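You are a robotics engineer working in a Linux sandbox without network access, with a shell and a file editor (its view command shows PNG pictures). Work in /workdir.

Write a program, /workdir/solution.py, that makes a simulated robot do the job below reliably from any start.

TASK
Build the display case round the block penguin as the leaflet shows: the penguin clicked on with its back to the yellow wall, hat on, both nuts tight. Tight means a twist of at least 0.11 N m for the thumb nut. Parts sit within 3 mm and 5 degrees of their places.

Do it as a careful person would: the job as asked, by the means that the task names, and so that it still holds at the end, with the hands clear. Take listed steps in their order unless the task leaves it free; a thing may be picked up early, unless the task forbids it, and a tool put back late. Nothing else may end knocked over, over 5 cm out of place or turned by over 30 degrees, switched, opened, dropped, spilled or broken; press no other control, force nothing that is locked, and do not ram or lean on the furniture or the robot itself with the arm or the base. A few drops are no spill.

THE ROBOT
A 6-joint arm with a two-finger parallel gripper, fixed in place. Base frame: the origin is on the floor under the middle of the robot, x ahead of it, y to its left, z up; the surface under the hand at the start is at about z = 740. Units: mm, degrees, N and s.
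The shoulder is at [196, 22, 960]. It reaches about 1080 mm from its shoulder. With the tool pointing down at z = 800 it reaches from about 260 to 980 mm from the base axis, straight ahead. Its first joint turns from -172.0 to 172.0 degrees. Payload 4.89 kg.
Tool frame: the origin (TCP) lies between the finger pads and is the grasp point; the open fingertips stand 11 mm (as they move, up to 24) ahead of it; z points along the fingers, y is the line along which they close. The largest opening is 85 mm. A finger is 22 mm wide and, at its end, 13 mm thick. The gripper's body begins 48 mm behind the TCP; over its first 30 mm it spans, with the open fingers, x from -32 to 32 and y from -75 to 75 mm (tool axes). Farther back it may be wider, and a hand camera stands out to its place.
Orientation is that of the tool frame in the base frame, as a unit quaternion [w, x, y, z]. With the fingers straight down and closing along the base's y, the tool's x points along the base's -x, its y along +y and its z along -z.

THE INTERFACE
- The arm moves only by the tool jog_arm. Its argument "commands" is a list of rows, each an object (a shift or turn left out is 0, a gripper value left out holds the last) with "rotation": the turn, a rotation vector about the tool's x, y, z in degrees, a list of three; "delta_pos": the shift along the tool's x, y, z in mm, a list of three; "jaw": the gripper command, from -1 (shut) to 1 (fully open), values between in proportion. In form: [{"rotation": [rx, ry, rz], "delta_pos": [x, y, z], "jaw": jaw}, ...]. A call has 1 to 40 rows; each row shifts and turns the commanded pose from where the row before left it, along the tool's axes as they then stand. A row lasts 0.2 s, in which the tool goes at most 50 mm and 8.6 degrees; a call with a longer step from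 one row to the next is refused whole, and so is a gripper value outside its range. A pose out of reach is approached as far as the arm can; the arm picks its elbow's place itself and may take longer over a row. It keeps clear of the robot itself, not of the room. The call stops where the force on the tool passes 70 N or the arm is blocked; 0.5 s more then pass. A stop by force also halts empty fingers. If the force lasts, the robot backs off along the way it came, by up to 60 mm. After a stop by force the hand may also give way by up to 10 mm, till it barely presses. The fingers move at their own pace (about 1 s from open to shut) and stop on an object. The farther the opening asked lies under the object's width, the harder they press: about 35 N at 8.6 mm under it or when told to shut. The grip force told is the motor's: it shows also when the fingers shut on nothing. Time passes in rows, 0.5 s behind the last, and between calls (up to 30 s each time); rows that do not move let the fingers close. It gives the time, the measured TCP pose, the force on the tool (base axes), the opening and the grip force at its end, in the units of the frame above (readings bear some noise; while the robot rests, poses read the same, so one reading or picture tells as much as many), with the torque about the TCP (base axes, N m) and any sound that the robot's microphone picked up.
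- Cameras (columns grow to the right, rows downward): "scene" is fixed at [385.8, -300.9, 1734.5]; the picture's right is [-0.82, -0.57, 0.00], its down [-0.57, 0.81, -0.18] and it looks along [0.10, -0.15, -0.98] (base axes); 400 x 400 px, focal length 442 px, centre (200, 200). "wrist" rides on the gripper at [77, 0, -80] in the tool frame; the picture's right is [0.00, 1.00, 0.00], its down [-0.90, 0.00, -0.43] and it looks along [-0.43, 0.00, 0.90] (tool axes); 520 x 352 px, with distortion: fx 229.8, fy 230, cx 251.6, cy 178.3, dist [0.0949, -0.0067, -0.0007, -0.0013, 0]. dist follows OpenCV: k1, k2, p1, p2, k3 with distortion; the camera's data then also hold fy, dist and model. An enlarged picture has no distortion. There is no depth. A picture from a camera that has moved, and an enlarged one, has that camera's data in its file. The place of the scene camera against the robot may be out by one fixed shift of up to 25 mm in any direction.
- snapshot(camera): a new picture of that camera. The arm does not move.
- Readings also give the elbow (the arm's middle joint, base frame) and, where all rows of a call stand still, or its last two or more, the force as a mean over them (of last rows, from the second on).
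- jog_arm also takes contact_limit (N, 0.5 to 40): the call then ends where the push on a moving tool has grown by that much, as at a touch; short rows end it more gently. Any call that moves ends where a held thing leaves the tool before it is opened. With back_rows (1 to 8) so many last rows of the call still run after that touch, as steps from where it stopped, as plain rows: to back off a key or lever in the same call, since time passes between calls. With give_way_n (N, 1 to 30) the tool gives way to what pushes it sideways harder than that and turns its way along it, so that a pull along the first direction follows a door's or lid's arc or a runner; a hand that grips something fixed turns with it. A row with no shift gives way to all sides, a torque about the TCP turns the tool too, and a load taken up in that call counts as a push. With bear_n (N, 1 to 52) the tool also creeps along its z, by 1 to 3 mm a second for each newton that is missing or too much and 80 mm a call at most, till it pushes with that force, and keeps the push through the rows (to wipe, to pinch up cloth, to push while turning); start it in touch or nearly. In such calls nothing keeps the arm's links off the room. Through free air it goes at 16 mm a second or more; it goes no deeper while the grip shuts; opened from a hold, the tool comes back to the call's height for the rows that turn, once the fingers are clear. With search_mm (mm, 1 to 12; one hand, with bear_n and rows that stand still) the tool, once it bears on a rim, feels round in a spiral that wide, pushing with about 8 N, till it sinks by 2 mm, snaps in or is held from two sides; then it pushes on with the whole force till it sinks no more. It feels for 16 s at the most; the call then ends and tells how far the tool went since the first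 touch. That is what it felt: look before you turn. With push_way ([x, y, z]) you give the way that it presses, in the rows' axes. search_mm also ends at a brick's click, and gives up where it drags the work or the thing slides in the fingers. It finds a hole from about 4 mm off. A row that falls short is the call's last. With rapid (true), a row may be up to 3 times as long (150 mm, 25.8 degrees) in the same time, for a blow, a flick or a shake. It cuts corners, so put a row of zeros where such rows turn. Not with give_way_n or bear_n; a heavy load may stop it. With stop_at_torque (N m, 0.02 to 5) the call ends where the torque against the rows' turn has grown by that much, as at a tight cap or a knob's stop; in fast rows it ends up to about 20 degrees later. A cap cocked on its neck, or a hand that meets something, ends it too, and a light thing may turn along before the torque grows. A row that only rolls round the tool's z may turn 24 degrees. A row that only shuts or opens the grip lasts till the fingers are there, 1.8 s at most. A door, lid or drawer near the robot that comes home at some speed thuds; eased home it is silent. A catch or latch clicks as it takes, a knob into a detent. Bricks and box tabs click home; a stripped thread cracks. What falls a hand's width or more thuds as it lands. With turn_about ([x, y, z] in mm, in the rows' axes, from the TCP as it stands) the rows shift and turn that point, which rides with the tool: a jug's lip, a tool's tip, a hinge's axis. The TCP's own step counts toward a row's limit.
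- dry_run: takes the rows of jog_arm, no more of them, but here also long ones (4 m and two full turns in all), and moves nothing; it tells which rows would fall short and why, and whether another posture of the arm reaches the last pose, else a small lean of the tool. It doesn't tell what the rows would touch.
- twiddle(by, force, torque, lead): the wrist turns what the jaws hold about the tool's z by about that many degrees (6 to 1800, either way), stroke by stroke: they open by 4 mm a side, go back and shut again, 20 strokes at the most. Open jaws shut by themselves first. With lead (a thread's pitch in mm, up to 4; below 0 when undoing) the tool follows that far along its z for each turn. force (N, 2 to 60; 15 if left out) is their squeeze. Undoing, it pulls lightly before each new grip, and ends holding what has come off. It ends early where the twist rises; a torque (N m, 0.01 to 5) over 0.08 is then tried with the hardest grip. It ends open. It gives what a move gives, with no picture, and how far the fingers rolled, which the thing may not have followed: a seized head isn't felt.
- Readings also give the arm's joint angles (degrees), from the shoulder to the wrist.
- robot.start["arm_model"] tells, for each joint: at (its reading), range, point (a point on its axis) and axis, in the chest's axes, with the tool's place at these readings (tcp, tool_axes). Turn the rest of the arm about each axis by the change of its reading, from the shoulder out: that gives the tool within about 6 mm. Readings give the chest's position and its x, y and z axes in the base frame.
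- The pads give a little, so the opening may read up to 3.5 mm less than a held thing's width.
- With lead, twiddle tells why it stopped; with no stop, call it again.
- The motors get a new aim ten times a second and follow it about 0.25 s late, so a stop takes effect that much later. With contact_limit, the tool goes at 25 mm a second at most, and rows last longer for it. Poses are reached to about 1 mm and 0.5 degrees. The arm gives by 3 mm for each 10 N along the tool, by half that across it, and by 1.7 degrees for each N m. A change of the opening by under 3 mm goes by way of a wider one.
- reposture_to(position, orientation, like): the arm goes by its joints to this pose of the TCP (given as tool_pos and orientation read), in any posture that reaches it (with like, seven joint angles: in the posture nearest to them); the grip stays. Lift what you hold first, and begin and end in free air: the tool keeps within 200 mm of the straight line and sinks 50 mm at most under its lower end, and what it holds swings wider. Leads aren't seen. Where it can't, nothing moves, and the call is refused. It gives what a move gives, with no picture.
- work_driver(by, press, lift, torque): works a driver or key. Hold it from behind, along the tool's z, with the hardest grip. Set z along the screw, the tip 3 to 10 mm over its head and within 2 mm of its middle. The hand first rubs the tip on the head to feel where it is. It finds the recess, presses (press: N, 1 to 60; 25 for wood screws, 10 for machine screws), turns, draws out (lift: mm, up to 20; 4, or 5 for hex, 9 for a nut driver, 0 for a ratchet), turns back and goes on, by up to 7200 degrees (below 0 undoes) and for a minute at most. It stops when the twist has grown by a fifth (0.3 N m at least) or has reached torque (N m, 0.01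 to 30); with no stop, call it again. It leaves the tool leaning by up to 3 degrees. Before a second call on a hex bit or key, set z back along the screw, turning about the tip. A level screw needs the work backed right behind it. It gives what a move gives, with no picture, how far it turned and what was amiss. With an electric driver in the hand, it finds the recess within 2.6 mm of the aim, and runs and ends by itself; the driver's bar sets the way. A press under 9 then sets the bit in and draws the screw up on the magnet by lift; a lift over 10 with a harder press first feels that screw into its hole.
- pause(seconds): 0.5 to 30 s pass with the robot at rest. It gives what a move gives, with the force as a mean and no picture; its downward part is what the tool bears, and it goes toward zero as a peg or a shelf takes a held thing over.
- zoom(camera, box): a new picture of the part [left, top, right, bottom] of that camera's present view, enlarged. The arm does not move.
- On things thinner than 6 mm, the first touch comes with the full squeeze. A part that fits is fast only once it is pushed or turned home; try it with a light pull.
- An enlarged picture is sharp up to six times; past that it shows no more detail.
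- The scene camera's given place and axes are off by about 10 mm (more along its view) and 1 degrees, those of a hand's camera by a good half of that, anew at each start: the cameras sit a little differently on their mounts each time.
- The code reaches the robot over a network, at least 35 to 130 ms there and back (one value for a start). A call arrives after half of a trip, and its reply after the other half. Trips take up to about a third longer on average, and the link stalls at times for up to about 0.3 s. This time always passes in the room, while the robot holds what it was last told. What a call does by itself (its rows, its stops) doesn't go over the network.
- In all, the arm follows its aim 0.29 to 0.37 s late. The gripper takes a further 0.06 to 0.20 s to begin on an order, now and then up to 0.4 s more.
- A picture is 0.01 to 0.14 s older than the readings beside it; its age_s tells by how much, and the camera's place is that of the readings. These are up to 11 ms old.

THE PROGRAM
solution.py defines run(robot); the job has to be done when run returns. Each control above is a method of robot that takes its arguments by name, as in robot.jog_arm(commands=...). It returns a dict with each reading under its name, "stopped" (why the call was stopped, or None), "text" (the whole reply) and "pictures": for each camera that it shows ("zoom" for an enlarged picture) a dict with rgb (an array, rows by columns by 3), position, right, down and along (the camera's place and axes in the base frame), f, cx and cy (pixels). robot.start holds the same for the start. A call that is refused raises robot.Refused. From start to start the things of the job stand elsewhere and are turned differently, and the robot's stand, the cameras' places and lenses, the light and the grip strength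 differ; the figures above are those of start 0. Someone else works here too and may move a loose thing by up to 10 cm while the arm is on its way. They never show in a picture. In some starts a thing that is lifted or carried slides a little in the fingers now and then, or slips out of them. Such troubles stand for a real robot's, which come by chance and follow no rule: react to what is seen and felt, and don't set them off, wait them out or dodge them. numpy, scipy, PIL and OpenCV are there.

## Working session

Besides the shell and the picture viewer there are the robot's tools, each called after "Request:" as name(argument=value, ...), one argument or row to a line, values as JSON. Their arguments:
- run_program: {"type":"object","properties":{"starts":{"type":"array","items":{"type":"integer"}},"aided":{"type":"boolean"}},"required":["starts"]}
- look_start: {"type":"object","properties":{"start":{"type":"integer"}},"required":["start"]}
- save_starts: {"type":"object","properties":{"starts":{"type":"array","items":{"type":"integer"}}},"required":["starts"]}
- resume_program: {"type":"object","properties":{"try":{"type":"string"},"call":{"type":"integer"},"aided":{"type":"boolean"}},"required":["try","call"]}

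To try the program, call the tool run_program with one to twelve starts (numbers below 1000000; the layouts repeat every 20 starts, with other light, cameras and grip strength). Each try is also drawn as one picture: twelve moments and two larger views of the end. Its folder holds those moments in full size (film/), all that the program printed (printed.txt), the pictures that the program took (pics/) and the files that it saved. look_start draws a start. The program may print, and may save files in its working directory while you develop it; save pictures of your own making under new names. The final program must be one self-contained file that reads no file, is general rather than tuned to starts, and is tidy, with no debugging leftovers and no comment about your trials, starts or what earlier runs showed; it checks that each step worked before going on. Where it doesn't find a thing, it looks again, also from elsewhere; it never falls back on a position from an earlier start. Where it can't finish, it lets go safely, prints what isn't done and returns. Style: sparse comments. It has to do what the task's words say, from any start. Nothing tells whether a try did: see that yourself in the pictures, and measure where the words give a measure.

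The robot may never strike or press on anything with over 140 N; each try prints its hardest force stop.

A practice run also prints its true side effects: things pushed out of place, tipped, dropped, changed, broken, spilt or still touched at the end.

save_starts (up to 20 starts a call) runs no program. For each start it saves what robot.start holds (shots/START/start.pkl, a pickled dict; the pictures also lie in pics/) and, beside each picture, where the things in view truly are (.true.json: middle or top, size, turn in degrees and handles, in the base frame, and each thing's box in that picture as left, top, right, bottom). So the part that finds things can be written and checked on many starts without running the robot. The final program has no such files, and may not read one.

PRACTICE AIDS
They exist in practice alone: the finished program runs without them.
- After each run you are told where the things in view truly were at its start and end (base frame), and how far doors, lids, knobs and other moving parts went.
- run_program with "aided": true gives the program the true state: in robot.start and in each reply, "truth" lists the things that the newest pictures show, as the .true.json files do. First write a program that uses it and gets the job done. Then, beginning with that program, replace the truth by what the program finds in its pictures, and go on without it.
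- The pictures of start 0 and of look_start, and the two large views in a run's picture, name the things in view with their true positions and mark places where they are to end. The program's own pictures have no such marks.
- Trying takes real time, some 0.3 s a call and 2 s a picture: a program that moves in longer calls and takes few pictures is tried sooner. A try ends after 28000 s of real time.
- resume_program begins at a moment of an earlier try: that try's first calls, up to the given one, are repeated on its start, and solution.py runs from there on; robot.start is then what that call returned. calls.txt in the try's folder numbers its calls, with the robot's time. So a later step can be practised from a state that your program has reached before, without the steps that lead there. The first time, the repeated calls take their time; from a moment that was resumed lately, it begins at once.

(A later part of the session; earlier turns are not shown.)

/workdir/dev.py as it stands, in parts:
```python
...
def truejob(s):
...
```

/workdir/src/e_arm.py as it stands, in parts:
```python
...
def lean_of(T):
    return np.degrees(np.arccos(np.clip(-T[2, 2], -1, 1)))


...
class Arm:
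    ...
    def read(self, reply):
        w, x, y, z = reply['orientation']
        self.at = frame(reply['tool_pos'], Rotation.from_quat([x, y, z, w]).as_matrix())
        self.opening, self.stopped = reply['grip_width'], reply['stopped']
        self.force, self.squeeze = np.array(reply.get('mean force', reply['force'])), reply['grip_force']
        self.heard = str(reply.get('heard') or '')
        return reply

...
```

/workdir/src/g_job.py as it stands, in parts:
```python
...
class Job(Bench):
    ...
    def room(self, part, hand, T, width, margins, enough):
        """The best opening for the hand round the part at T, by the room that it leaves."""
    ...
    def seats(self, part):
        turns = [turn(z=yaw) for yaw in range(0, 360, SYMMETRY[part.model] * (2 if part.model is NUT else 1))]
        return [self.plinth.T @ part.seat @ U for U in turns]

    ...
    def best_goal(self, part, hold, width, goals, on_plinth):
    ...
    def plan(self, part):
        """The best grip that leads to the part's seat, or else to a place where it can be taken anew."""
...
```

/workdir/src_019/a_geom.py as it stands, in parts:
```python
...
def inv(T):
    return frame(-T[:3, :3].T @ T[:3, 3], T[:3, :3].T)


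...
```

```bash
cd /workdir && cat dbg.py mk.sh sm.py sl.sh m.py e8.py dev.py eh.py
```

```text
# ======== debug hooks
import pickle, time, traceback
np.set_printoptions(precision=2, suppress=True, linewidth=200)
DBG = dict(n=0, views=0, truth=None, t=0, calls=0, fits=[])
LOG = open('log.txt', 'w')
TRUE_NAMES = dict(CLOSED='case plinth', PLINTH='case plinth', LID='case lid', PENGUIN='block penguin', HAT='red bobble hat', NUT='thumb nut', POST='corner post', PANE='acrylic pane')
def P6(T):
    return 'p=%s r=%s' % (T[:3, 3], rotvec(T))
def note(*a):
    print('[%3d %.0fs]' % (DBG['calls'], DBG['t']), *a, file=LOG, flush=True)
def _name(model):
    return ([k for k, v in globals().items() if v is model] + ['model'])[0]
def _versus(model, T, truth):
    ts = [t for t in truth or [] if t['name'] == TRUE_NAMES.get(_name(model))]
    if not ts: return ''
    C = apply(T, model.corners); c = apply(T, model.centre)
    t = min(ts, key=lambda t: np.linalg.norm(t['centre'] - c))
    return 'ERR %s low %.1f yaw %.0f tilt %s' % ((c - t['centre']).round(1), C[:, 2].min() - t['foot_top_z'][0], wrap(yaw_of(T) - t['yaw'], SYMMETRY[model]), t['tilt'])
def _overlay(m, T, v, others, ground, text):
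    im = cv2.resize(v.rgb[:, :, ::-1].astype(np.uint8), None, fx=1.5, fy=1.5, interpolation=cv2.INTER_CUBIC)
    i, o, st = visible_edges(m, T, v, others, ground)
    for u, k in zip(v.project(apply(T, m.samples[i, :3])), st.any(1)):
        cv2.circle(im, tuple(np.rint(((u + .5) * 1.5 - .5) * 8).astype(int)), 7, (0, 255, 0) if k else (255, 0, 255), -1, cv2.LINE_AA, 3)
    cv2.putText(im, text, (3, im.shape[0] - 6), 0, 0.5, (0, 0, 255), 1)
    return im
def _report(tag, model, T0, f, views, others=(), ground='board'):
    DBG['n'] += 1; name = _name(model); D = inv(T0) @ f.T
    note('f%03d' % DBG['n'], tag, name, 'v', [v.id for v in views], '%.2f n%d' % (f.share, f.count), 'd', np.r_[D[:3, 3], rotvec(D)].round(1), 'at', f.T[:3, 3].round(1), 'yaw %.1f tilt %.1f' % (yaw_of(f.T), tilt_of(f.T)), _versus(model, f.T, views[-1].truth))
    cv2.imwrite('f%03d_%s.jpg' % (DBG['n'], name), _overlay(model, f.T, views[-1], others, ground, '%s %s %.2f %d' % (tag, name, f.share, f.count)), [1, 85])
_fit = fit_edges
def fit_edges(model, T, views, sigma, reach=3.0, pivot=np.eye(4), others=(), ground='board', **kw):
    f = _fit(model, T, views, sigma, reach, pivot, others, ground, **kw)
    if DBG.get('group') is None: _report('fit', model, T, f, views, others, ground)
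    else: DBG['group'].append((f, (model, T, f, views, others, ground)))
    return f
def _grouped(cls, name):
    inner = getattr(cls, name)
    def outer(self, *a, **k):
        DBG['group'] = g = []
        try: f = inner(self, *a, **k)
        finally: DBG['group'] = None
        for x, args in g:
            if x is f: _report(name, args[0], g[0][1][1], *args[2:])
        if name == 'check_hold': note('      shares', ' '.join('%.2f/%d' % (x.share, x.count) for x, _ in g))
        return f
    setattr(cls, name, outer)
def _traced(cls, name):
    inner = getattr(cls, name)
    def outer(self, *a, **k):
        note('>', name, *[x.name for x in a if isinstance(x, Part)]); t = time.process_time()
        try: r = inner(self, *a, **k)
        except Failed as e:
            note('< FAILED', name, e); raise
        if name == 'survey':
            for p in (self.plinth, *self.parts):
                if p.T is not None and not p.placed and p.model not in (POST, PANE): note('   ', p.name, p.T[:3, 3].round(), round(yaw_of(p.T)), round(tilt_of(p.T)), _versus(p.model, p.T, sum([v.truth or [] for v in a[0]], [])))
        if name == 'calibrate': note('    camera', P6(self.camera.error), r)
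        if name == 'plan' and r: note('    grasp merit %.1f open %d at %s lean %.0f' % (r.merit, r.opening, r.what.pose[:3, 3].round(), lean_of(r.what.pose)))
        if name == 'inspect': note('    placed', r)
        if time.process_time() - t > 3: note('<', name, 'cpu %.1f' % (time.process_time() - t))
        pickle.dump(dict(board=self.board, white=self.white, error=self.camera.error, parts={p.name: (p.T, p.placed) for p in (self.plinth, *self.parts)}), open('s%03d.pkl' % DBG['views'], 'wb'))
        return r
    setattr(cls, name, outer)
_top = globals().get('Job', Bench)
for _n in ('measure', 'check_hold'):
    if hasattr(_top, _n): _grouped(_top, _n)
for _n in ('survey', 'calibrate', 'examine', 'plan', 'pick', 'insert', 'set_down', 'tighten', 'release', 'inspect', 'recover', 'review'):
    if hasattr(_top, _n): _traced(_top, _n)
_check = Job.check_hold
def check_hold(self, view, *a):
    pickle.dump(dict(model=_name(self.held.model), width=self.width, first=self.first_hold, hold=self.hold, others=[(_name(m), T) for m, T in self.blockers(view.hand, self.held)]), open('h%03d.pkl' % view.id, 'wb'))
    return _check(self, view, *a)
Job.check_hold = check_hold
_search = search
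def search(model, *a, **k):
    r = _search(model, *a, **k); note('      search', _name(model), ' '.join('%.2f' % s for s, _ in r)); return r
_shoot = Camera.shoot
def shoot(self, *a, **k):
    v = _shoot(self, *a, **k)
    DBG['views'] += 1; v.id = DBG['views']; v.truth = DBG['truth']
    pickle.dump(dict(rgb=v.rgb.astype(np.uint8), f=v.f, c=v.c, S=v.stated, opening=v.opening, on_hand=self.on_hand, error=self.error, at=self.arm.at, truth=DBG['truth']), open('v%03d.pkl' % v.id, 'wb'))
    return v
Camera.shoot = shoot
class Spy:
    def __init__(s, r):
        s.r = r; s.start = r.start; s.Refused = r.Refused; DBG['truth'] = r.start.get('truth')
    def __getattr__(s, k):
        def call(**kw):
            d = getattr(s.r, k)(**kw)
            DBG['calls'] += 1; DBG['t'] = d.get('t', DBG['t'])
            if d.get('truth'): DBG['truth'] = d['truth']
            extra = {a: b for a, b in d.items() if not a.startswith('stopped') and a not in ('stopped', 'text', 't', 'tool_pos', 'orientation', 'force', 'torque', 'grip_width', 'grip_force', 'joint angles', 'elbow', "joints allow a turn about the tool's z of", 'chest position', 'chest axes', 'truth', 'pictures', 'mean force')}
            opts = {a: b for a, b in kw.items() if a != 'commands'}
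            changed = abs(d.get('grip_width', DBG.get('w', 0)) - DBG.get('w', 0)) > 1; DBG['w'] = d.get('grip_width', DBG.get('w', 0))
            if 'tool_pos' in d and (changed or k not in ('jog_arm', 'zoom') or d['stopped'] or extra or np.linalg.norm(d['force']) > 4):
                note('   ', k, opts, '->', 'TOUCH' if 'changed by as much' in (d['stopped'] or '') else d['stopped'], d['tool_pos'], 'F', d.get('mean force', d['force']), 'M', d['torque'], 'w', d['grip_width'], d['grip_force'], extra or '')
            return d
        return call
_run = run
def run(robot):
    t, w = time.process_time(), time.time()
    try:
        _run(Spy(robot))
    except Exception:
        note(traceback.format_exc()); raise
    finally:
        print('cpu %.0f wall %.0f pics %d' % (time.process_time() - t, time.time() - w, DBG['views']))
cd /workdir; cat src/[a-g]_*.py "$@" > solution.py; python3 -m pyflakes solution.py 2>/dev/null; python3 -c "compile(open('solution.py').read(),'s','exec')"
# compact summary of runs
import sys,re,glob,numpy as np
for pat in sys.argv[1:]:
  for run in sorted(glob.glob(f'/workdir/runs/{pat}*')):
    L=open(run+'/log.txt').read().splitlines();out=[];cur=None;row=''
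    print('==',run.split('/')[-1],[l.split('] ',1)[1].strip() for l in L if 'camera p' in l])
    for l in L:
        m=re.match(r'\[ *(\d+) (\d+)s\] (.*)',l)
        if not m: row+='\n'+l;continue
        c,t,b=m.groups();b=b.strip()
        m=re.match(r'> (examine|pick|insert|set_down|tighten|inspect|recover|survey|review) ?(.*)',b)
        if m:
            if m[1]=='examine' and m[2]!=cur: cur=m[2];row+=f'\n [{c}] {cur}:'
            elif m[1] in('set_down','recover','survey','examine'): row+=f' {m[1].upper()}[{c}]'
            stage=m[1]
        b=b.replace('CLOSED','PLINTH')
        m=re.match(r'(f\d+) (\w+) (\w+) v \[.*?\] ([\d.]+) n(\d+) d \[(.*?)\] at.*?tilt ([\d.]+) ?(?:ERR \[(.*?)\] low \S+ yaw (\S+) tilt (\S+))?',b)
        if m and cur and m[3] not in('BOARD',) and stage!='tighten':
            d=np.array(m[6].split(),float);e=np.array(m[8].split(),float)-[-.5,-.3,-1.5] if m[8] else np.zeros(3)
            dt=float(m[7])-float(m[10]) if m[8] else 0
            tag=m[3][:2].lower() if m[3]=='PLINTH' else {'measure':'m','check_hold':'h'}.get(m[2],stage[0].upper())
            if m[3]!='PLINTH' or float(m[4])<.65 or np.abs(d).max()>1.5: row+=f' {tag}{float(m[4])*100:.0f}'
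            if m[2]=='check_hold' and np.abs(d).max()>1.5 or m[3]=='PLINTH' and np.abs(d).max()>1.5: row+='<'+' '.join('%.0f'%x for x in d)+'>'
            if np.hypot(*e[:2])>1.6 or abs(e[2])>2 or abs(dt)>1.7: row+=f'!{m[1]}('+' '.join('%.1f'%x for x in e)+' t%.0f)'%dt
        if b.startswith('grasp'): row+=' {'+b[12:]+'}' if 'lean 0' not in b or float(b.split()[2])<9 else ''
        if 'FAILED' in b: row+=f' **[{c}] {b[9:]}**'
        m=re.match(r"jog_arm \{(.*?)\} -> (.*?) \[.*?F \[(.*?)\].* w (\S+) \S+ ?(.*)",b)
        if m and (m[2]!='None' or m[5]): row+=' ('+m[1].replace("'contact_limit': ",'L')+('' if m[2]=='TOUCH' else ' '+m[2].replace('None','-'))+(' '+m[5].replace("{'heard': ",'').strip("'}") if m[5] else '')+')'
        m=re.match(r"twiddle .*? -> (.*?) \[.*'fingers rolled': (\d+)",b)
        if m: row+=f" tw{m[2]}"+('' if m[1]=='None' else 'T' if 'rose to the torque' in m[1] else ':'+m[1])
        if b=='placed False': row+=' NOTPLACED'
    print(row.strip('\n'))
# short log
grep -v -e search -e shares -e 'fit PLINTH' -e 'fit BOARD' -e '> plan' -e '> release' runs/$1/log.txt | sed -e "s/np.float64//; s/{'contact_limit': \([0-9]*\)}/cl\1/; s/jog_arm //; s/ M \[[^]]*\]//; s/  */ /g" | cut -c1-${2:-190}
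import sys,cv2,numpy as np,glob
out,cols,sc=sys.argv[1],int(sys.argv[2]),float(sys.argv[3])
ims=[cv2.imread(f) for f in sys.argv[4:]]
H=max(i.shape[0] for i in ims);W=max(i.shape[1] for i in ims)
r=[]
for f,i in zip(sys.argv[4:],ims):
    c=np.zeros((H,W,3),np.uint8);c[:i.shape[0],:i.shape[1]]=i
    c=cv2.resize(c,None,fx=sc,fy=sc,interpolation=cv2.INTER_CUBIC if sc>1 else cv2.INTER_AREA)
    cv2.putText(c,'/'.join(f.split('/')[-2:])[-28:-4],(3,12),0,0.45,(255,0,255),1);r.append(c)
while len(r)%cols: r.append(r[0]*0)
cv2.imwrite(out,np.vstack([np.hstack(r[i:i+cols]) for i in range(0,len(r),cols)]))
exec(open('dev.py').read())
import time
for s in map(int,sys.argv[1:]):
    j=truejob(s);o='%2d'%s;t0=time.time()
    for p in j.parts:
        try:
            g=j.plan(p);put=j.best_goal(p,inv(g.pose),j.seats(p),True)
            tk=j.room(p,p.T@g.pose,p.T,(18,12,7),8)
            w=WIDTH[p.model];note=''
            if tk.merit<5: note+=' r%.1f/%d'%(tk.merit,tk.opening-w)
            if lean_of(g.pose)>1: note+=' L%.0f'%lean_of(g.pose)
            if abs(inv(g.pose)[0,3])>3 and lean_of(g.pose)<1: note+=' X'
            if put is None: note+=' PARK'
            elif put.merit<3: note+=' p%.1f/%d'%(put.merit,put.opening-w)
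            if abs(apply(g.pose,[0,0,tip_reach(w)])[2]-GRIPS[p.model][0][1])>2: note+=' z%.0f'%apply(g.pose,[0,0,tip_reach(w)])[2]
            if note:o+=' | '+p.name+note
        except Failed as e: o+=' | '+p.name+' NONE'
        p.T=j.plinth.T@p.seat;p.placed=True
    print(o,'%.0fs'%(time.time()-t0),flush=True)
import pickle,glob,sys
def load(*names):
    src=''.join(open(f'/workdir/src/{n}').read() for n in names)
    return compile(src,'solution_src','exec')
exec(load('a_geom.py','b_models.py','c_fit.py','d_find.py','e_arm.py','f_bench.py','g_job.py'))
np.set_printoptions(precision=2,suppress=True,linewidth=170)
class Cam:
    def __init__(s,start):
        q=start['orientation'];H=frame(start['tool_pos'],Rotation.from_quat([*q[1:],q[0]]).as_matrix())
        s.stated=inv(H)@stated_pose(start['pictures']['wrist']);s.mount=s.stated.copy()
def overlay(items,v,sc=2,others=(),ground='board'):
    im=cv2.resize(v.rgb[:,:,::-1].astype(np.uint8),None,fx=sc,fy=sc,interpolation=cv2.INTER_CUBIC)
    for m,T in items:
        i,o,st=visible_edges(m,T,v,others,ground)
        for u,k in zip(v.project(apply(T,m.samples[i,:3])),st.any(1)):
            cv2.circle(im,tuple(np.rint(((u+.5)*sc-.5)*8).astype(int)),9,(0,255,0) if k else (255,0,255),-1,cv2.LINE_AA,3)
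    return im
def grid(ims,cols,out):
    H=max(i.shape[0] for i in ims);W=max(i.shape[1] for i in ims)
    r=[np.pad(i,((0,H-i.shape[0]),(0,W-i.shape[1]),(0,0))) for i in ims]
    while len(r)%cols:r.append(r[0]*0)
    cv2.imwrite(out,np.vstack([np.hstack(r[i:i+cols]) for i in range(0,len(r),cols)]))
def dimfit(build,D,keys,T,views,sig,cal=False,spans=(3,2,1.2,1,1),ground='board',width=None):
    cam=views[0].camera
    for span in spans:
        m=build(D);Js=[];S=[];px=[]
        from scipy.spatial import cKDTree
        def key(S): 
            t=S[:,3:6]; return np.c_[S[:,:3],S[:,12]*10,np.abs(t)]
        ms=[]
        for k in keys:
            m2=build({**D,k:D[k]+1e-3});d=(m2.samples[cKDTree(key(m2.samples)).query(key(m.samples))[1],:3]-m.samples[:,:3])/1e-3
            d[np.abs(d).max(1)>5]=0;ms.append(d)
        for v in views:
            p=Profiles(m,T,v,span,np.eye(4),(),ground)
            cols=[]
            cols=[(p.J[:,:3]*d[p.index]).sum(1) for d in ms]
            Js.append(np.column_stack([p.J]+cols));S.append(p.strength);px.append(p.pixel)
        J=np.vstack(Js);S=np.vstack(S);px=np.concatenate(px)
        w0=1/np.r_[np.maximum(sig,1e-3),np.array([6,6,6,1,1,1])*(1 if cal else 1e-4),[3]*len(keys)]**2
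        dl=np.zeros(J.shape[1])
        for wd in np.geomspace(span/2,max(span/6,0.15),8):
            wd=np.hypot(wd,.4*px)
            wh,h=nearest_peaks(S,p.offsets,J@dl,1.5*wd);mi=(wh-J@dl)/wd
            w=h/(h+12)/(1+mi**2)**2/(0.3**2+px**2)
            H=J.T@(J*w[:,None])+np.diag(w0);dl=np.linalg.solve(H,J.T@(w*wh))
        T=T@frame(dl[:3],rot(dl[3:6]));cam.error=cam.error@frame(dl[6:9],rot(dl[9:12]))
        D={**D,**{k:D[k]+x for k,x in zip(keys,dl[12:])}}
        r=(wh-J@dl)[h>4]
    sd=np.sqrt(np.diag(np.linalg.inv(H)));E=cam.error
    print('n',len(J),'med',np.median(np.abs(r)).round(3),'T',T[:3,3],yaw_of(T).round(2),tilt_of(T).round(2),'cam',E[:3,3],rotvec(E),'sd',sd[:12])
    print({k:(round(float(D[k]),2),round(float(s),2)) for k,s in zip(keys,sd[12:])})
    return D,T
def loadviews(run, ids=None, cam=None, usemount=False):
    fs=sorted(glob.glob(f'/workdir/runs/{run}/v[0-9]*.pkl')) if ids is None else [f'/workdir/runs/{run}/v{i:03d}.pkl' for i in ids]
    out=[]
    for f in fs:
        d=pickle.load(open(f,'rb'))
        if 'S' not in d: d.update(S=d['hand']@d['stated'],on_hand=d['stated'],error=inv(d['stated'])@d['mount'])
        if cam is None: cam=Cam.__new__(Cam)
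        cam.on_hand=d['on_hand'];cam.error=d['error'] if usemount else np.eye(4)
        if 'jpg' in d: d['rgb']=cv2.imdecode(d['jpg'],1)
        S=d['S'];v=View(dict(rgb=d['rgb'],f=d['f'],cx=d['c'][0]+.5,cy=d['c'][1]+.5,position=S[:3,3],right=S[:3,0],down=S[:3,1],along=S[:3,2]),cam,d['opening'])
        v.truth,v.at=d['truth'],d['at'];v.id=int(f[-7:-4]);out.append(v)
    return out
import truth as TR
NAMES={'case plinth':'PLINTH','case lid':'LID','block penguin':'PENGUIN','red bobble hat':'HAT','thumb nut':'NUT','corner post':'POST','acrylic pane':'PANE'}
def trueposes(s):
    out=[]
    for t in TR.things(s):
        if t['name'] in NAMES:
            n=NAMES[t['name']];T=shift(*t['centre'][:2],t['foot_top_z'][0])@turn(z=t['yaw'])
            if n=='PENGUIN':T=T@shift(y=4)
            out.append((n,T,t['tilt']))
    b,y=TR.board(s)
    return out,shift(*b,748)@turn(z=y)
class FakeRobot:
    def jog_arm(s,**k): return {**s.start,'grip_force':35}
    def __init__(s,n): s.start=pickle.load(open(f'/workdir/shots/{n%20}/start.pkl','rb'))
def truejob(s):
    j=Job(FakeRobot(s));tp,j.board=trueposes(s);j.reset_parts();used=[]
    for t in TR.things(s):
        if t['name'] not in NAMES or NAMES[t['name']] in('POST','PANE'): continue
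        m=globals()[NAMES[t['name']]];p=[p for p in (j.plinth,*j.parts) if p.model is m and p.T is None][0]
        R=turn(z=t['yaw'])
        if t['tilt']>3:
            c=apply(inv(j.board),t['centre']);e=np.abs(c[:2])-BOARD_HALF;k=e.argmax();o=j.board[:3,k]*np.sign(c[k])
            R=turn(*np.cross([0,0,1],o)*t['tilt'])@R
        T=shift(*t['centre'])@R@shift(*-m.centre);p.T=raised(T,t['foot_top_z'][0]-apply(T,m.corners)[:,2].min())
    return j
# offline check of check_hold, carried through each hold
from dev import *
import os,re,time
TN={v:k for k,v in NAMES.items()}
def series(run):
    out=[];last=None
    for f in sorted(glob.glob(f'/workdir/runs/{run}/h[0-9]*.pkl')):
        h=pickle.load(open(f,'rb'));h['id']=int(f[-7:-4])
        if last is None or not np.allclose(last,h['first']): out.append([])
        last=h['first'];out[-1].append(h)
    return out
def bias(run):
    E=[np.array(m.split(),float) for m in re.findall(r'fit PLINTH v \[\d+, \d+\] 0\.[789].*ERR \[(.*?)\]',open(f'/workdir/runs/{run}/log.txt').read())]
    return np.median(E,axis=0)-[0,0,.5] if E else np.array([0,0,-1.5])
class J(Job):
    def __init__(s): pass
    def blockers(s,hand,*w): return s.oth
def evaluate(runs,models,verbose=True):
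  allE=[]
  for run in runs:
    b=bias(run)
    for S in series(run):
        name=S[0]['model']
        if name not in models: continue
        j=J();j.held=Part('x',globals()[name]);j.width=S[0].get('width',PINCHES[j.held.model][0].width);j.first_hold=j.hold=S[0]['first'];row=''
        for h in S[:4]:
            v=loadviews(run,[h['id']],usemount=True)[0];j.oth=[(globals()[n],T) for n,T in h['others']]
            f=j.check_hold(v);T=v.hand@j.hold;c=apply(T,j.held.model.centre)
            ts=[t for t in v.truth or [] if t['name']==TN[name]]
            if not ts: continue
            t=min(ts,key=lambda t:np.linalg.norm(t['centre']-c));e=v.hand[:3,:3].T@(c-t['centre']-b)
            D=j.hold@inv(j.first_hold);D=shift(z=-8)@D@shift(z=8)
            row+=' | %.2f x%.1f z%.1f p%.1f e(%.1f %.1f %.1f t%.1f)'%(f.share,D[0,3],D[2,3],rotvec(D)[1],*e,tilt_of(T)-t['tilt']);allE.append([*e,tilt_of(T)-t['tilt']])
        if verbose: print(run[-7:],name[:4],S[0]['id'],row)
  E=np.array(allE);print('n',len(E),'mean',E.mean(0),'sd',E.std(0),'max',np.abs(E).max(0))
if __name__=='__main__':
    evaluate([os.path.basename(r) for p in sys.argv[2:] for r in sorted(glob.glob('/workdir/runs/'+p+'*'))],sys.argv[1].split(','))
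```

```bash
cd /workdir && export OMP_NUM_THREADS=1 && cat > e8.py <<'EOF'
exec(open('dev.py').read())
import time
for s in map(int,sys.argv[1:]):
    j=truejob(s);o='%2d'%s;t0=time.time()
    for p in j.parts:
        try:
            c=j.plan(p);g=c.what;w=g.width;put=j.best_goal(p,inv(g.pose),w,j.seats(p),True)
            tk=j.room(p,p.T@g.pose,p.T,w,(18,12,7),8)
            note=''
            if tk.merit<5: note+=' r%.1f/%d'%(tk.merit,tk.opening-w)
            if lean_of(g.pose)>1: note+=' L%.0f'%lean_of(g.pose)
            if g.cost>0.5: note+=' c%.1f'%g.cost
            if put is None: note+=' PARK'
            elif put.merit<3: note+=' p%.1f/%d'%(put.merit,put.opening-w)
            if note:o+=' | '+p.name+note
        except Failed as e: o+=' | '+p.name+' NONE'
        p.T=j.plinth.T@p.seat;p.placed=True
    print(o,'%.0fs'%(time.time()-t0),flush=True)
EOF
(python3 e8.py 0 1 2 3 4 5 6 7 8 9 > o1.txt 2>&1 &  python3 e8.py 10 11 12 13 14 15 16 17 18 19 > o2.txt 2>&1; wait); cat o1.txt o2.txt
```

```text
 0 | penguin r1.7/18 L8 c4.7 | left pane p3.0/7 | left nut c0.9 PARK 40s
 1 | hat L8 c2.7 14s
 2 | hat L24 c7.4 18s
 3 31s
 4 | hat L8 c3.8 | left pane p3.0/7 17s
 5 | right pane p2.9/7 30s
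 6 28s
 7 | hat c0.9 21s
 8 | hat L8 c3.8 | right pane p3.0/7 32s
 9 | hat L8 c3.8 | right pane p2.9/7 20s
10 23s
11 | right pane p3.0/7 | right nut r4.9/18 33s
12 | hat L16 c5.5 | front pane p3.0/7 42s
13 | hat c0.9 22s
14 | left pane p3.0/7 28s
15 | hat L8 c2.7 14s
16 | hat c0.9 25s
17 22s
18 | hat L8 c3.8 | front pane p2.9/7 28s
19 | penguin r1.1/12 | front pane p3.0/7 30s
```

```bash
cd /workdir && sh mk.sh dbg.py
```

```text
(no output)
```

Request:
run_program(
  starts=[20,21,22,27],
  aided=true,
)

```text
start 20: the program crashed; ended at 706 s after 323 calls; force stops 0; side effects: case nut2 is still touched; picture: runs/020_start20/film.png
truly, at the start (base frame, mm): case plinth middle [463.0, -407.0, 815.0], turned 133.0 degrees; corner post middle [296.0, -499.0, 798.0], turned -135.0 degrees; corner post middle [246.0, -548.0, 798.0], turned -135.0 degrees; acrylic pane middle [567.0, -218.0, 797.0], turned -135.0 degrees; acrylic pane middle [606.0, -257.0, 797.0], turned -135.0 degrees; acrylic pane middle [644.0, -296.0, 797.0], turned -135.0 degrees; case lid middle [361.0, -682.0, 761.0], turned -147.0 degrees; block penguin middle [386.0, -505.0, 786.0], turned -123.0 degrees; red bobble hat middle [589.0, -480.0, 760.0], turned 12.0 degrees; thumb nut middle [370.0, -326.0, 747.0], turned 141.0 degrees; thumb nut middle [337.0, -440.0, 755.0], turned -36.0 degrees; case work board middle [501.0, -436.0, 754.0], turned -135.0 degrees
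truly, at the end (base frame, mm): case plinth middle [463.0, -407.0, 815.0], turned 133.0 degrees; corner post middle [529.0, -409.0, 818.0], turned -50.0 degrees; corner post middle [466.0, -341.0, 818.0], turned -45.0 degrees; case lid middle [463.0, -407.0, 881.0], turned 133.0 degrees; thumb nut middle [370.0, -326.0, 747.0], turned 141.0 degrees; thumb nut middle [529.0, -409.0, 917.0], turned -129.0 degrees; case work board middle [501.0, -436.0, 754.0], turned -135.0 degrees; case leaflet middle [747.0, -634.0, 873.0], turned -136.0 degrees
cpu 127 wall 822 pics 88
Traceback (most recent call last):
  File "solution.py", line 1529, in run
    _run(Spy(robot))
    ~~~~^^^^^^^^^^^^
  File "solution.py", line 1421, in run
    job.assemble(part)
    ~~~~~~~~~~~~^^^^^^
  File "solution.py", line 1396, in assemble
    if put is None or not self.insert(part, put.what):
                          ~~~~~~~~~~~^^^^^^^^^^^^^^^^
  File "solution.py", line 1477, in outer
    try: r = inner(self, *a, **k)
             ~~~~~^^^^^^^^^^^^^^^
  File "solution.py", line 1322, in insert
    self.observe()
    ~~~~~~~~~~~~^^
  File "solution.py", line 1260, in observe
    self.track_plinth([view])
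    ~~~~~~~~~~~~~~~~~^^^^^^^^
  File "solution.py", line 992, in track_plinth
    others = self.blockers(views[0].hand, plinth, *[self.lid] * self.lid.placed)
                                                   ~~~~~~~~~~~^~~~~~~~~~~~~~~~~
TypeError: can't multiply sequence by non-int of type 'numpy.bool'

start 21: the program crashed; ended at 791 s after 381 calls; force stops 0; side effects: case nut2 is still touched; picture: runs/020_start21/film.png
truly, at the start (base frame, mm): case plinth middle [467.0, -387.0, 815.0], turned -56.0 degrees; corner post middle [345.0, -496.0, 798.0], turned -139.0 degrees; corner post middle [292.0, -542.0, 798.0], turned -139.0 degrees; acrylic pane middle [634.0, -234.0, 797.0], turned -139.0 degrees; acrylic pane middle [670.0, -275.0, 797.0], turned -139.0 degrees; acrylic pane middle [706.0, -317.0, 797.0], turned -139.0 degrees; case lid middle [390.0, -664.0, 761.0], turned 116.0 degrees; block penguin middle [627.0, -518.0, 786.0], turned -21.0 degrees; red bobble hat middle [586.0, -636.0, 757.0], turned 130.0 degrees; thumb nut middle [437.0, -519.0, 755.0], turned 51.0 degrees; thumb nut middle [731.0, -491.0, 755.0], turned -18.0 degrees; case work board middle [554.0, -447.0, 754.0], turned -139.0 degrees
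truly, at the end (base frame, mm): case plinth middle [467.0, -386.0, 815.0], turned -56.0 degrees; corner post middle [402.0, -373.0, 818.0], turned -55.0 degrees; acrylic pane middle [441.0, -347.0, 817.0], turned -147.0 degrees; case lid middle [467.0, -386.0, 881.0], turned 34.0 degrees; block penguin middle [463.0, -388.0, 811.0], turned -56.0 degrees; thumb nut middle [438.0, -518.0, 755.0], turned 51.0 degrees; thumb nut middle [405.0, -372.0, 922.0], turned 11.0 degrees; case work board middle [554.0, -447.0, 754.0], turned -139.0 degrees
cpu 155 wall 987 pics 108
Traceback (most recent call last):
  File "solution.py", line 1529, in run
    _run(Spy(robot))
    ~~~~^^^^^^^^^^^^
  File "solution.py", line 1421, in run
    job.assemble(part)
    ~~~~~~~~~~~~^^^^^^
  File "solution.py", line 1396, in assemble
    if put is None or not self.insert(part, put.what):
                          ~~~~~~~~~~~^^^^^^^^^^^^^^^^
  File "solution.py", line 1477, in outer
    try: r = inner(self, *a, **k)
             ~~~~~^^^^^^^^^^^^^^^
  File "solution.py", line 1322, in insert
    self.observe()
    ~~~~~~~~~~~~^^
  File "solution.py", line 1260, in observe
    self.track_plinth([view])
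    ~~~~~~~~~~~~~~~~~^^^^^^^^
  File "solution.py", line 992, in track_plinth
    others = self.blockers(views[0].hand, plinth, *[self.lid] * self.lid.placed)
                                                   ~~~~~~~~~~~^~~~~~~~~~~~~~~~~
TypeError: can't multiply sequence by non-int of type 'numpy.bool'

start 22: the program crashed; ended at 733 s after 349 calls; force stops 0; side effects: case nut2 is still touched; picture: runs/020_start22/film.png
truly, at the start (base frame, mm): case plinth middle [500.0, -394.0, 815.0], turned -135.0 degrees; corner post middle [334.0, -497.0, 798.0], turned -135.0 degrees; corner post middle [285.0, -547.0, 798.0], turned -135.0 degrees; acrylic pane middle [603.0, -214.0, 797.0], turned -135.0 degrees; acrylic pane middle [642.0, -253.0, 797.0], turned -135.0 degrees; acrylic pane middle [681.0, -292.0, 797.0], turned -135.0 degrees; case lid middle [429.0, -683.0, 761.0], turned -173.0 degrees; block penguin middle [622.0, -554.0, 786.0], turned 116.0 degrees; red bobble hat middle [558.0, -477.0, 760.0], turned 30.0 degrees; thumb nut middle [498.0, -530.0, 755.0], turned 16.0 degrees; thumb nut middle [725.0, -233.0, 755.0], turned -129.0 degrees; folded yellow t-shirt middle [188.0, -760.0, 771.0], turned -134.0 degrees; folded yellow t-shirt middle [197.0, -764.0, 750.0], turned -136.0 degrees; case work board middle [539.0, -433.0, 754.0], turned -135.0 degrees
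truly, at the end (base frame, mm): case plinth middle [500.0, -395.0, 815.0], turned -134.0 degrees; corner post middle [499.0, -330.0, 818.0], turned -43.0 degrees; corner post middle [435.0, -396.0, 818.0], turned -45.0 degrees; acrylic pane middle [468.0, -428.0, 817.0], turned -44.0 degrees; acrylic pane middle [467.0, -363.0, 817.0], turned 46.0 degrees; case lid middle [500.0, -395.0, 881.0], turned 45.0 degrees; block penguin middle [497.0, -392.0, 811.0], turned -134.0 degrees; thumb nut middle [498.0, -531.0, 755.0], turned 16.0 degrees; thumb nut middle [500.0, -329.0, 918.0], turned 134.0 degrees; case work board middle [539.0, -433.0, 754.0], turned -135.0 degrees
cpu 152 wall 923 pics 97
Traceback (most recent call last):
  File "solution.py", line 1529, in run
    _run(Spy(robot))
    ~~~~^^^^^^^^^^^^
  File "solution.py", line 1421, in run
    job.assemble(part)
    ~~~~~~~~~~~~^^^^^^
  File "solution.py", line 1396, in assemble
    if put is None or not self.insert(part, put.what):
                          ~~~~~~~~~~~^^^^^^^^^^^^^^^^
  File "solution.py", line 1477, in outer
    try: r = inner(self, *a, **k)
             ~~~~~^^^^^^^^^^^^^^^
  File "solution.py", line 1322, in insert
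    self.observe()
    ~~~~~~~~~~~~^^
  File "solution.py", line 1260, in observe
    self.track_plinth([view])
    ~~~~~~~~~~~~~~~~~^^^^^^^^
  File "solution.py", line 992, in track_plinth
    others = self.blockers(views[0].hand, plinth, *[self.lid] * self.lid.placed)
                                                   ~~~~~~~~~~~^~~~~~~~~~~~~~~~~
TypeError: can't multiply sequence by non-int of type 'numpy.bool'

start 27: the program crashed; ended at 800 s after 362 calls; force stops 0; side effects: case nut2 is still touched; picture: runs/020_start27/film.png
truly, at the start (base frame, mm): case plinth middle [422.0, -308.0, 815.0], turned -124.0 degrees; corner post middle [240.0, -399.0, 798.0], turned -137.0 degrees; corner post middle [189.0, -446.0, 798.0], turned -137.0 degrees; acrylic pane middle [519.0, -126.0, 797.0], turned -137.0 degrees; acrylic pane middle [556.0, -166.0, 797.0], turned -137.0 degrees; acrylic pane middle [594.0, -207.0, 797.0], turned -137.0 degrees; case lid middle [365.0, -513.0, 761.0], turned -138.0 degrees; block penguin middle [224.0, -535.0, 786.0], turned 30.0 degrees; red bobble hat middle [604.0, -103.0, 760.0], turned 159.0 degrees; thumb nut middle [684.0, -250.0, 755.0], turned -84.0 degrees; thumb nut middle [548.0, -362.0, 755.0], turned 18.0 degrees; case work board middle [447.0, -342.0, 754.0], turned -137.0 degrees
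truly, at the end (base frame, mm): case plinth middle [422.0, -308.0, 815.0], turned -124.0 degrees; corner post middle [408.0, -244.0, 818.0], turned -34.0 degrees; corner post middle [357.0, -321.0, 818.0], turned -34.0 degrees; acrylic pane middle [447.0, -269.0, 817.0], turned -34.0 degrees; acrylic pane middle [396.0, -347.0, 817.0], turned -33.0 degrees; acrylic pane middle [382.0, -282.0, 817.0], turned 56.0 degrees; case lid middle [422.0, -308.0, 881.0], turned 56.0 degrees; thumb nut middle [684.0, -250.0, 755.0], turned -84.0 degrees; thumb nut middle [409.0, -245.0, 918.0], turned -151.0 degrees; case work board middle [447.0, -342.0, 754.0], turned -137.0 degrees; case leaflet middle [643.0, -587.0, 873.0], turned -129.0 degrees
right pane: stopped in row 7: the held thing left the tool; the commanded pose is now the measured one
cpu 140 wall 918 pics 102
Traceback (most recent call last):
  File "solution.py", line 1529, in run
    _run(Spy(robot))
    ~~~~^^^^^^^^^^^^
  File "solution.py", line 1421, in run
    job.assemble(part)
    ~~~~~~~~~~~~^^^^^^
  File "solution.py", line 1396, in assemble
    if put is None or not self.insert(part, put.what):
                          ~~~~~~~~~~~^^^^^^^^^^^^^^^^
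  File "solution.py", line 1477, in outer
    try: r = inner(self, *a, **k)
             ~~~~~^^^^^^^^^^^^^^^
  File "solution.py", line 1322, in insert
    self.observe()
    ~~~~~~~~~~~~^^
  File "solution.py", line 1260, in observe
    self.track_plinth([view])
    ~~~~~~~~~~~~~~~~~^^^^^^^^
  File "solution.py", line 992, in track_plinth
    others = self.blockers(views[0].hand, plinth, *[self.lid] * self.lid.placed)
                                                   ~~~~~~~~~~~^~~~~~~~~~~~~~~~~
TypeError: can't multiply sequence by non-int of type 'numpy.bool'
```

```bash
cd /workdir && python3 sm.py 020
```

```text
== 020_start20 ['camera p=[2.62 1.63 7.24] r=[-0.56  0.2  -0.16] True']
 SURVEY[12] SURVEY[33]
 [33] penguin: m70 m71 {1.7 open 51 at [-0. -8. 73.] lean 8} P71 P80 h83!f019(1.7 -0.1 0.8 t0) h88 h89 (L12 snap)!f024(1.7 0.0 0.8 t0) I83
 [65] hat: m60!f026(2.0 0.0 -0.2 t0) m60!f027(1.9 0.0 -0.2 t0) P59 P64 h58 h66 h64 (L12 snap) I76!f037(1.6 -0.5 0.0 t0)
 [97] left post: m90 P93 P94 h97 h98!f043(1.9 -0.7 -0.4 t0) h96!f045(1.7 -0.5 -0.6 t0) (L4) I86
 [131] right post: m95 P99 P99 h93 h95!f054(1.6 -0.2 -0.1 t0) h98!f056(1.6 0.2 -0.5 t0) h96!f058(1.6 0.2 -0.7 t0)!f059(1.6 0.5 0.8 t0) (L4) (L4) (L4)!f060(1.7 0.3 0.8 t0) I91
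 [171] left pane: m97 P95 P84 h87!f066(1.6 0.4 0.8 t0) h86!f068(1.7 0.6 0.8 t0) h83!f070(1.9 0.6 0.8 t0) h86!f072(1.7 0.8 0.8 t0) (L4)!f073(1.6 0.4 0.8 t0) I97
 [207] right pane: m95 P97 P93 h92!f078(1.5 0.7 -0.6 t0)!f079(1.9 0.6 0.8 t0) h89!f081(1.8 0.5 0.8 t0) (L4)!f082(1.7 0.7 0.8 t0) I90
 [239] front pane: m90!f084(1.7 0.3 0.4 t-0) P98 P93!f086(1.7 0.1 0.2 t-0) h91!f087(1.6 0.4 0.4 t-0)!f088(1.7 0.5 0.8 t0) h89!f090(1.6 0.3 0.8 t0) (L4)!f091(1.5 0.6 0.8 t0) I93
 [271] lid: m79 m80 P95 P88 h87!f098(1.7 0.2 0.8 t0) h88 (L4) h89 (L8)!f103(1.6 0.2 0.8 t0) I94
 [305] left nut: m82 P88 P88!f107(2.0 0.1 0.6 t0) h93
  File "solution.py", line 1529, in run
    _run(Spy(robot))
    ~~~~^^^^^^^^^^^^
  File "solution.py", line 1421, in run
    job.assemble(part)
    ~~~~~~~~~~~~^^^^^^
  File "solution.py", line 1396, in assemble
    if put is None or not self.insert(part, put.what):
                          ~~~~~~~~~~~^^^^^^^^^^^^^^^^
  File "solution.py", line 1477, in outer
    try: r = inner(self, *a, **k)
             ~~~~~^^^^^^^^^^^^^^^
  File "solution.py", line 1322, in insert
    self.observe()
    ~~~~~~~~~~~~^^
  File "solution.py", line 1260, in observe
    self.track_plinth([view])
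    ~~~~~~~~~~~~~~~~~^^^^^^^^
  File "solution.py", line 992, in track_plinth
    others = self.blockers(views[0].hand, plinth, *[self.lid] * self.lid.placed)
                                                   ~~~~~~~~~~~^~~~~~~~~~~~~~~~~
TypeError: can't multiply sequence by non-int of type 'numpy.bool'
== 020_start21 ['camera p=[ 1.49 -4.44  0.72] r=[-0.48 -0.54  0.21] True']
 SURVEY[12] SURVEY[33]
 [33] penguin: m68 m69 P73 P80 h82 h90 h95 (L8) h91 h91 (L8) h94 h99 h100 (L8) h95 h94 h90 (L12 snap) I84
 [87] hat: m25!f042(2.3 0.9 -1.6 t-20) m73 {9.8 open 51 at [ 0.  8. 27.] lean 8} P64 P63!f045(-0.4 1.8 0.9 t1) h76!f046(0.2 1.5 0.6 t-3) h79 h80!f050(0.8 1.5 0.0 t-2) (L12 snap)!f052(0.2 1.6 0.3 t0) I85!f053(0.8 1.6 1.1 t0) NOTPLACED EXAMINE[119] m62!f054(0.9 1.6 1.6 t0) m65!f055(0.5 1.7 0.9 t4) P58!f056(-0.2 0.8 0.9 t4) P58!f057(-0.2 0.0 1.3 t3) (L15 - pop) h66!f058(1.3 1.6 1.5 t-3) h74!f060(0.8 1.8 1.3 t-3) h70!f062(0.7 1.9 1.1 t-2) (L12 snap) I80
 [151] left post: m90 P98 P98 h81 h85 h85 h82 (L4) I94
 [187] right post: m91 P97!f080(0.1 1.9 -0.1 t0) P93 h92!f083(0.1 1.6 0.3 t0) h95!f085(0.2 1.6 0.3 t0) h93!f087(0.2 1.6 0.3 t0) h98!f089(0.3 1.7 0.3 t0) (L4) (L4) I91
 [225] left pane: m91 P93!f093(-0.1 1.9 0.5 t-0) P96 h97 h95 h98 (L4) I97
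 [259] right pane: m97 P95 P92 h98 h89 h98 h92 (L4) I94
 [295] front pane: m91 P94 P87 h89 h90 h89 (L4) I97
 [329] lid: m72 m71 P71 P92 h89 h92 h90 (L8) I94
 [363] left nut: m76 m78 P83 P84 h87<-0 -0 3 -0 0 -0>
  File "solution.py", line 1529, in run
    _run(Spy(robot))
    ~~~~^^^^^^^^^^^^
  File "solution.py", line 1421, in run
    job.assemble(part)
    ~~~~~~~~~~~~^^^^^^
  File "solution.py", line 1396, in assemble
    if put is None or not self.insert(part, put.what):
                          ~~~~~~~~~~~^^^^^^^^^^^^^^^^
  File "solution.py", line 1477, in outer
    try: r = inner(self, *a, **k)
             ~~~~~^^^^^^^^^^^^^^^
  File "solution.py", line 1322, in insert
    self.observe()
    ~~~~~~~~~~~~^^
  File "solution.py", line 1260, in observe
    self.track_plinth([view])
    ~~~~~~~~~~~~~~~~~^^^^^^^^
  File "solution.py", line 992, in track_plinth
    others = self.blockers(views[0].hand, plinth, *[self.lid] * self.lid.placed)
                                                   ~~~~~~~~~~~^~~~~~~~~~~~~~~~~
TypeError: can't multiply sequence by non-int of type 'numpy.bool'
== 020_start22 ['camera p=[-5.76  3.31 -4.76] r=[-0.29  0.58  0.43] True']
 SURVEY[12] SURVEY[33]
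 [33] penguin: m41!f014(3.1 -2.9 -5.1 t1) m73 P65 P70 h70 h72 (L8) h74<0 2 -0 2 -0 0>!f022(0.7 0.1 0.8 t2) h74 (L8) h75!f026(0.1 0.7 0.6 t-2) h73 h73!f030(0.1 0.5 0.2 t-2) (L8) h77 h73!f034(0.8 -0.1 0.5 t-2) h74 (L8) h75!f038(0.3 -0.1 0.9 t-2) h75!f040(0.5 0.0 0.7 t-2) h76 (L12 snap) I77
 [93] hat: m58 m57 {7.6 open 51 at [-0. -7. 28.] lean 24} P58 P66 h80 h74 h76 (L12 snap) I80
 [125] left post: m90 P97 P96 h93 h98 (L4) (L4) (L4) I95
 [161] right post: m90 P93 P95 h98 h99 h98 (L4) (L4) I90
 [197] left pane: m95 P93 P86 h82 h83 h84 h87 (L4) I100
 [233] right pane: m98 P96 P93 h89 h87 (L4) I100
 [265] front pane: m95 P95 P87 h89 h87 (L4) I98!f109(0.3 1.6 2.0 t0)
 [297] lid: m78 m79 P89 P92 h94 h92 h94 h92 (L8) I94
 [331] left nut: m82 P91 P88 h91
  File "solution.py", line 1529, in run
    _run(Spy(robot))
    ~~~~^^^^^^^^^^^^
  File "solution.py", line 1421, in run
    job.assemble(part)
    ~~~~~~~~~~~~^^^^^^
  File "solution.py", line 1396, in assemble
    if put is None or not self.insert(part, put.what):
                          ~~~~~~~~~~~^^^^^^^^^^^^^^^^
  File "solution.py", line 1477, in outer
    try: r = inner(self, *a, **k)
             ~~~~~^^^^^^^^^^^^^^^
  File "solution.py", line 1322, in insert
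    self.observe()
    ~~~~~~~~~~~~^^
  File "solution.py", line 1260, in observe
    self.track_plinth([view])
    ~~~~~~~~~~~~~~~~~^^^^^^^^
  File "solution.py", line 992, in track_plinth
    others = self.blockers(views[0].hand, plinth, *[self.lid] * self.lid.placed)
                                                   ~~~~~~~~~~~^~~~~~~~~~~~~~~~~
TypeError: can't multiply sequence by non-int of type 'numpy.bool'
== 020_start27 ['camera p=[3.14 0.34 6.19] r=[-0.16  0.9   1.21] True']
 SURVEY[12] SURVEY[33]
 [33] penguin: m60 m61 P62 P62 h68 h78 h79 (L12 snap) I86
 [65] hat: m61 m62 P68 P69 h67 h66 (L12 snap) I88
 [95] left post: m91 P96 P99 h93 h97 h95 (L4) I96
 [129] right post: m91 P100 P99 h98 h97 h96 h97 (L4) I97
 [165] left pane: m96 P96 P89 h87 h90 (L4) I97
 [197] right pane: m95 P99 P91 ( stopped in row 7: the held thing left the tool; the commanded pose is now the measured one) **[212] insert stopped in row 7: the held thing left the tool; the commanded pose is now the measured one** RECOVER[212] SURVEY[221] EXAMINE[221] m39!f072(-32.4 7.1 -18.0 t5) m47!f073(-36.7 7.4 -19.6 t10) SURVEY[236] EXAMINE[236] m94 P94 P91 h89 h89 h91 h89 (L4) I92!f086(1.9 -0.3 0.5 t0)
 [272] front pane: m93 P89 P86 h92 h90 (L4) I97
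 [304] lid: m98 P97 P91!f098(1.0 1.6 0.3 t0) h90 h88 h87 (L4) h86 h87 h84 (L8) I91
 [344] left nut: m77 m79 P77 P86!f116(1.0 1.4 0.4 t0) h91
  File "solution.py", line 1529, in run
    _run(Spy(robot))
    ~~~~^^^^^^^^^^^^
  File "solution.py", line 1421, in run
    job.assemble(part)
    ~~~~~~~~~~~~^^^^^^
  File "solution.py", line 1396, in assemble
    if put is None or not self.insert(part, put.what):
                          ~~~~~~~~~~~^^^^^^^^^^^^^^^^
  File "solution.py", line 1477, in outer
    try: r = inner(self, *a, **k)
             ~~~~~^^^^^^^^^^^^^^^
  File "solution.py", line 1322, in insert
    self.observe()
    ~~~~~~~~~~~~^^
  File "solution.py", line 1260, in observe
    self.track_plinth([view])
    ~~~~~~~~~~~~~~~~~^^^^^^^^
  File "solution.py", line 992, in track_plinth
    others = self.blockers(views[0].hand, plinth, *[self.lid] * self.lid.placed)
                                                   ~~~~~~~~~~~^~~~~~~~~~~~~~~~~
TypeError: can't multiply sequence by non-int of type 'numpy.bool'
```

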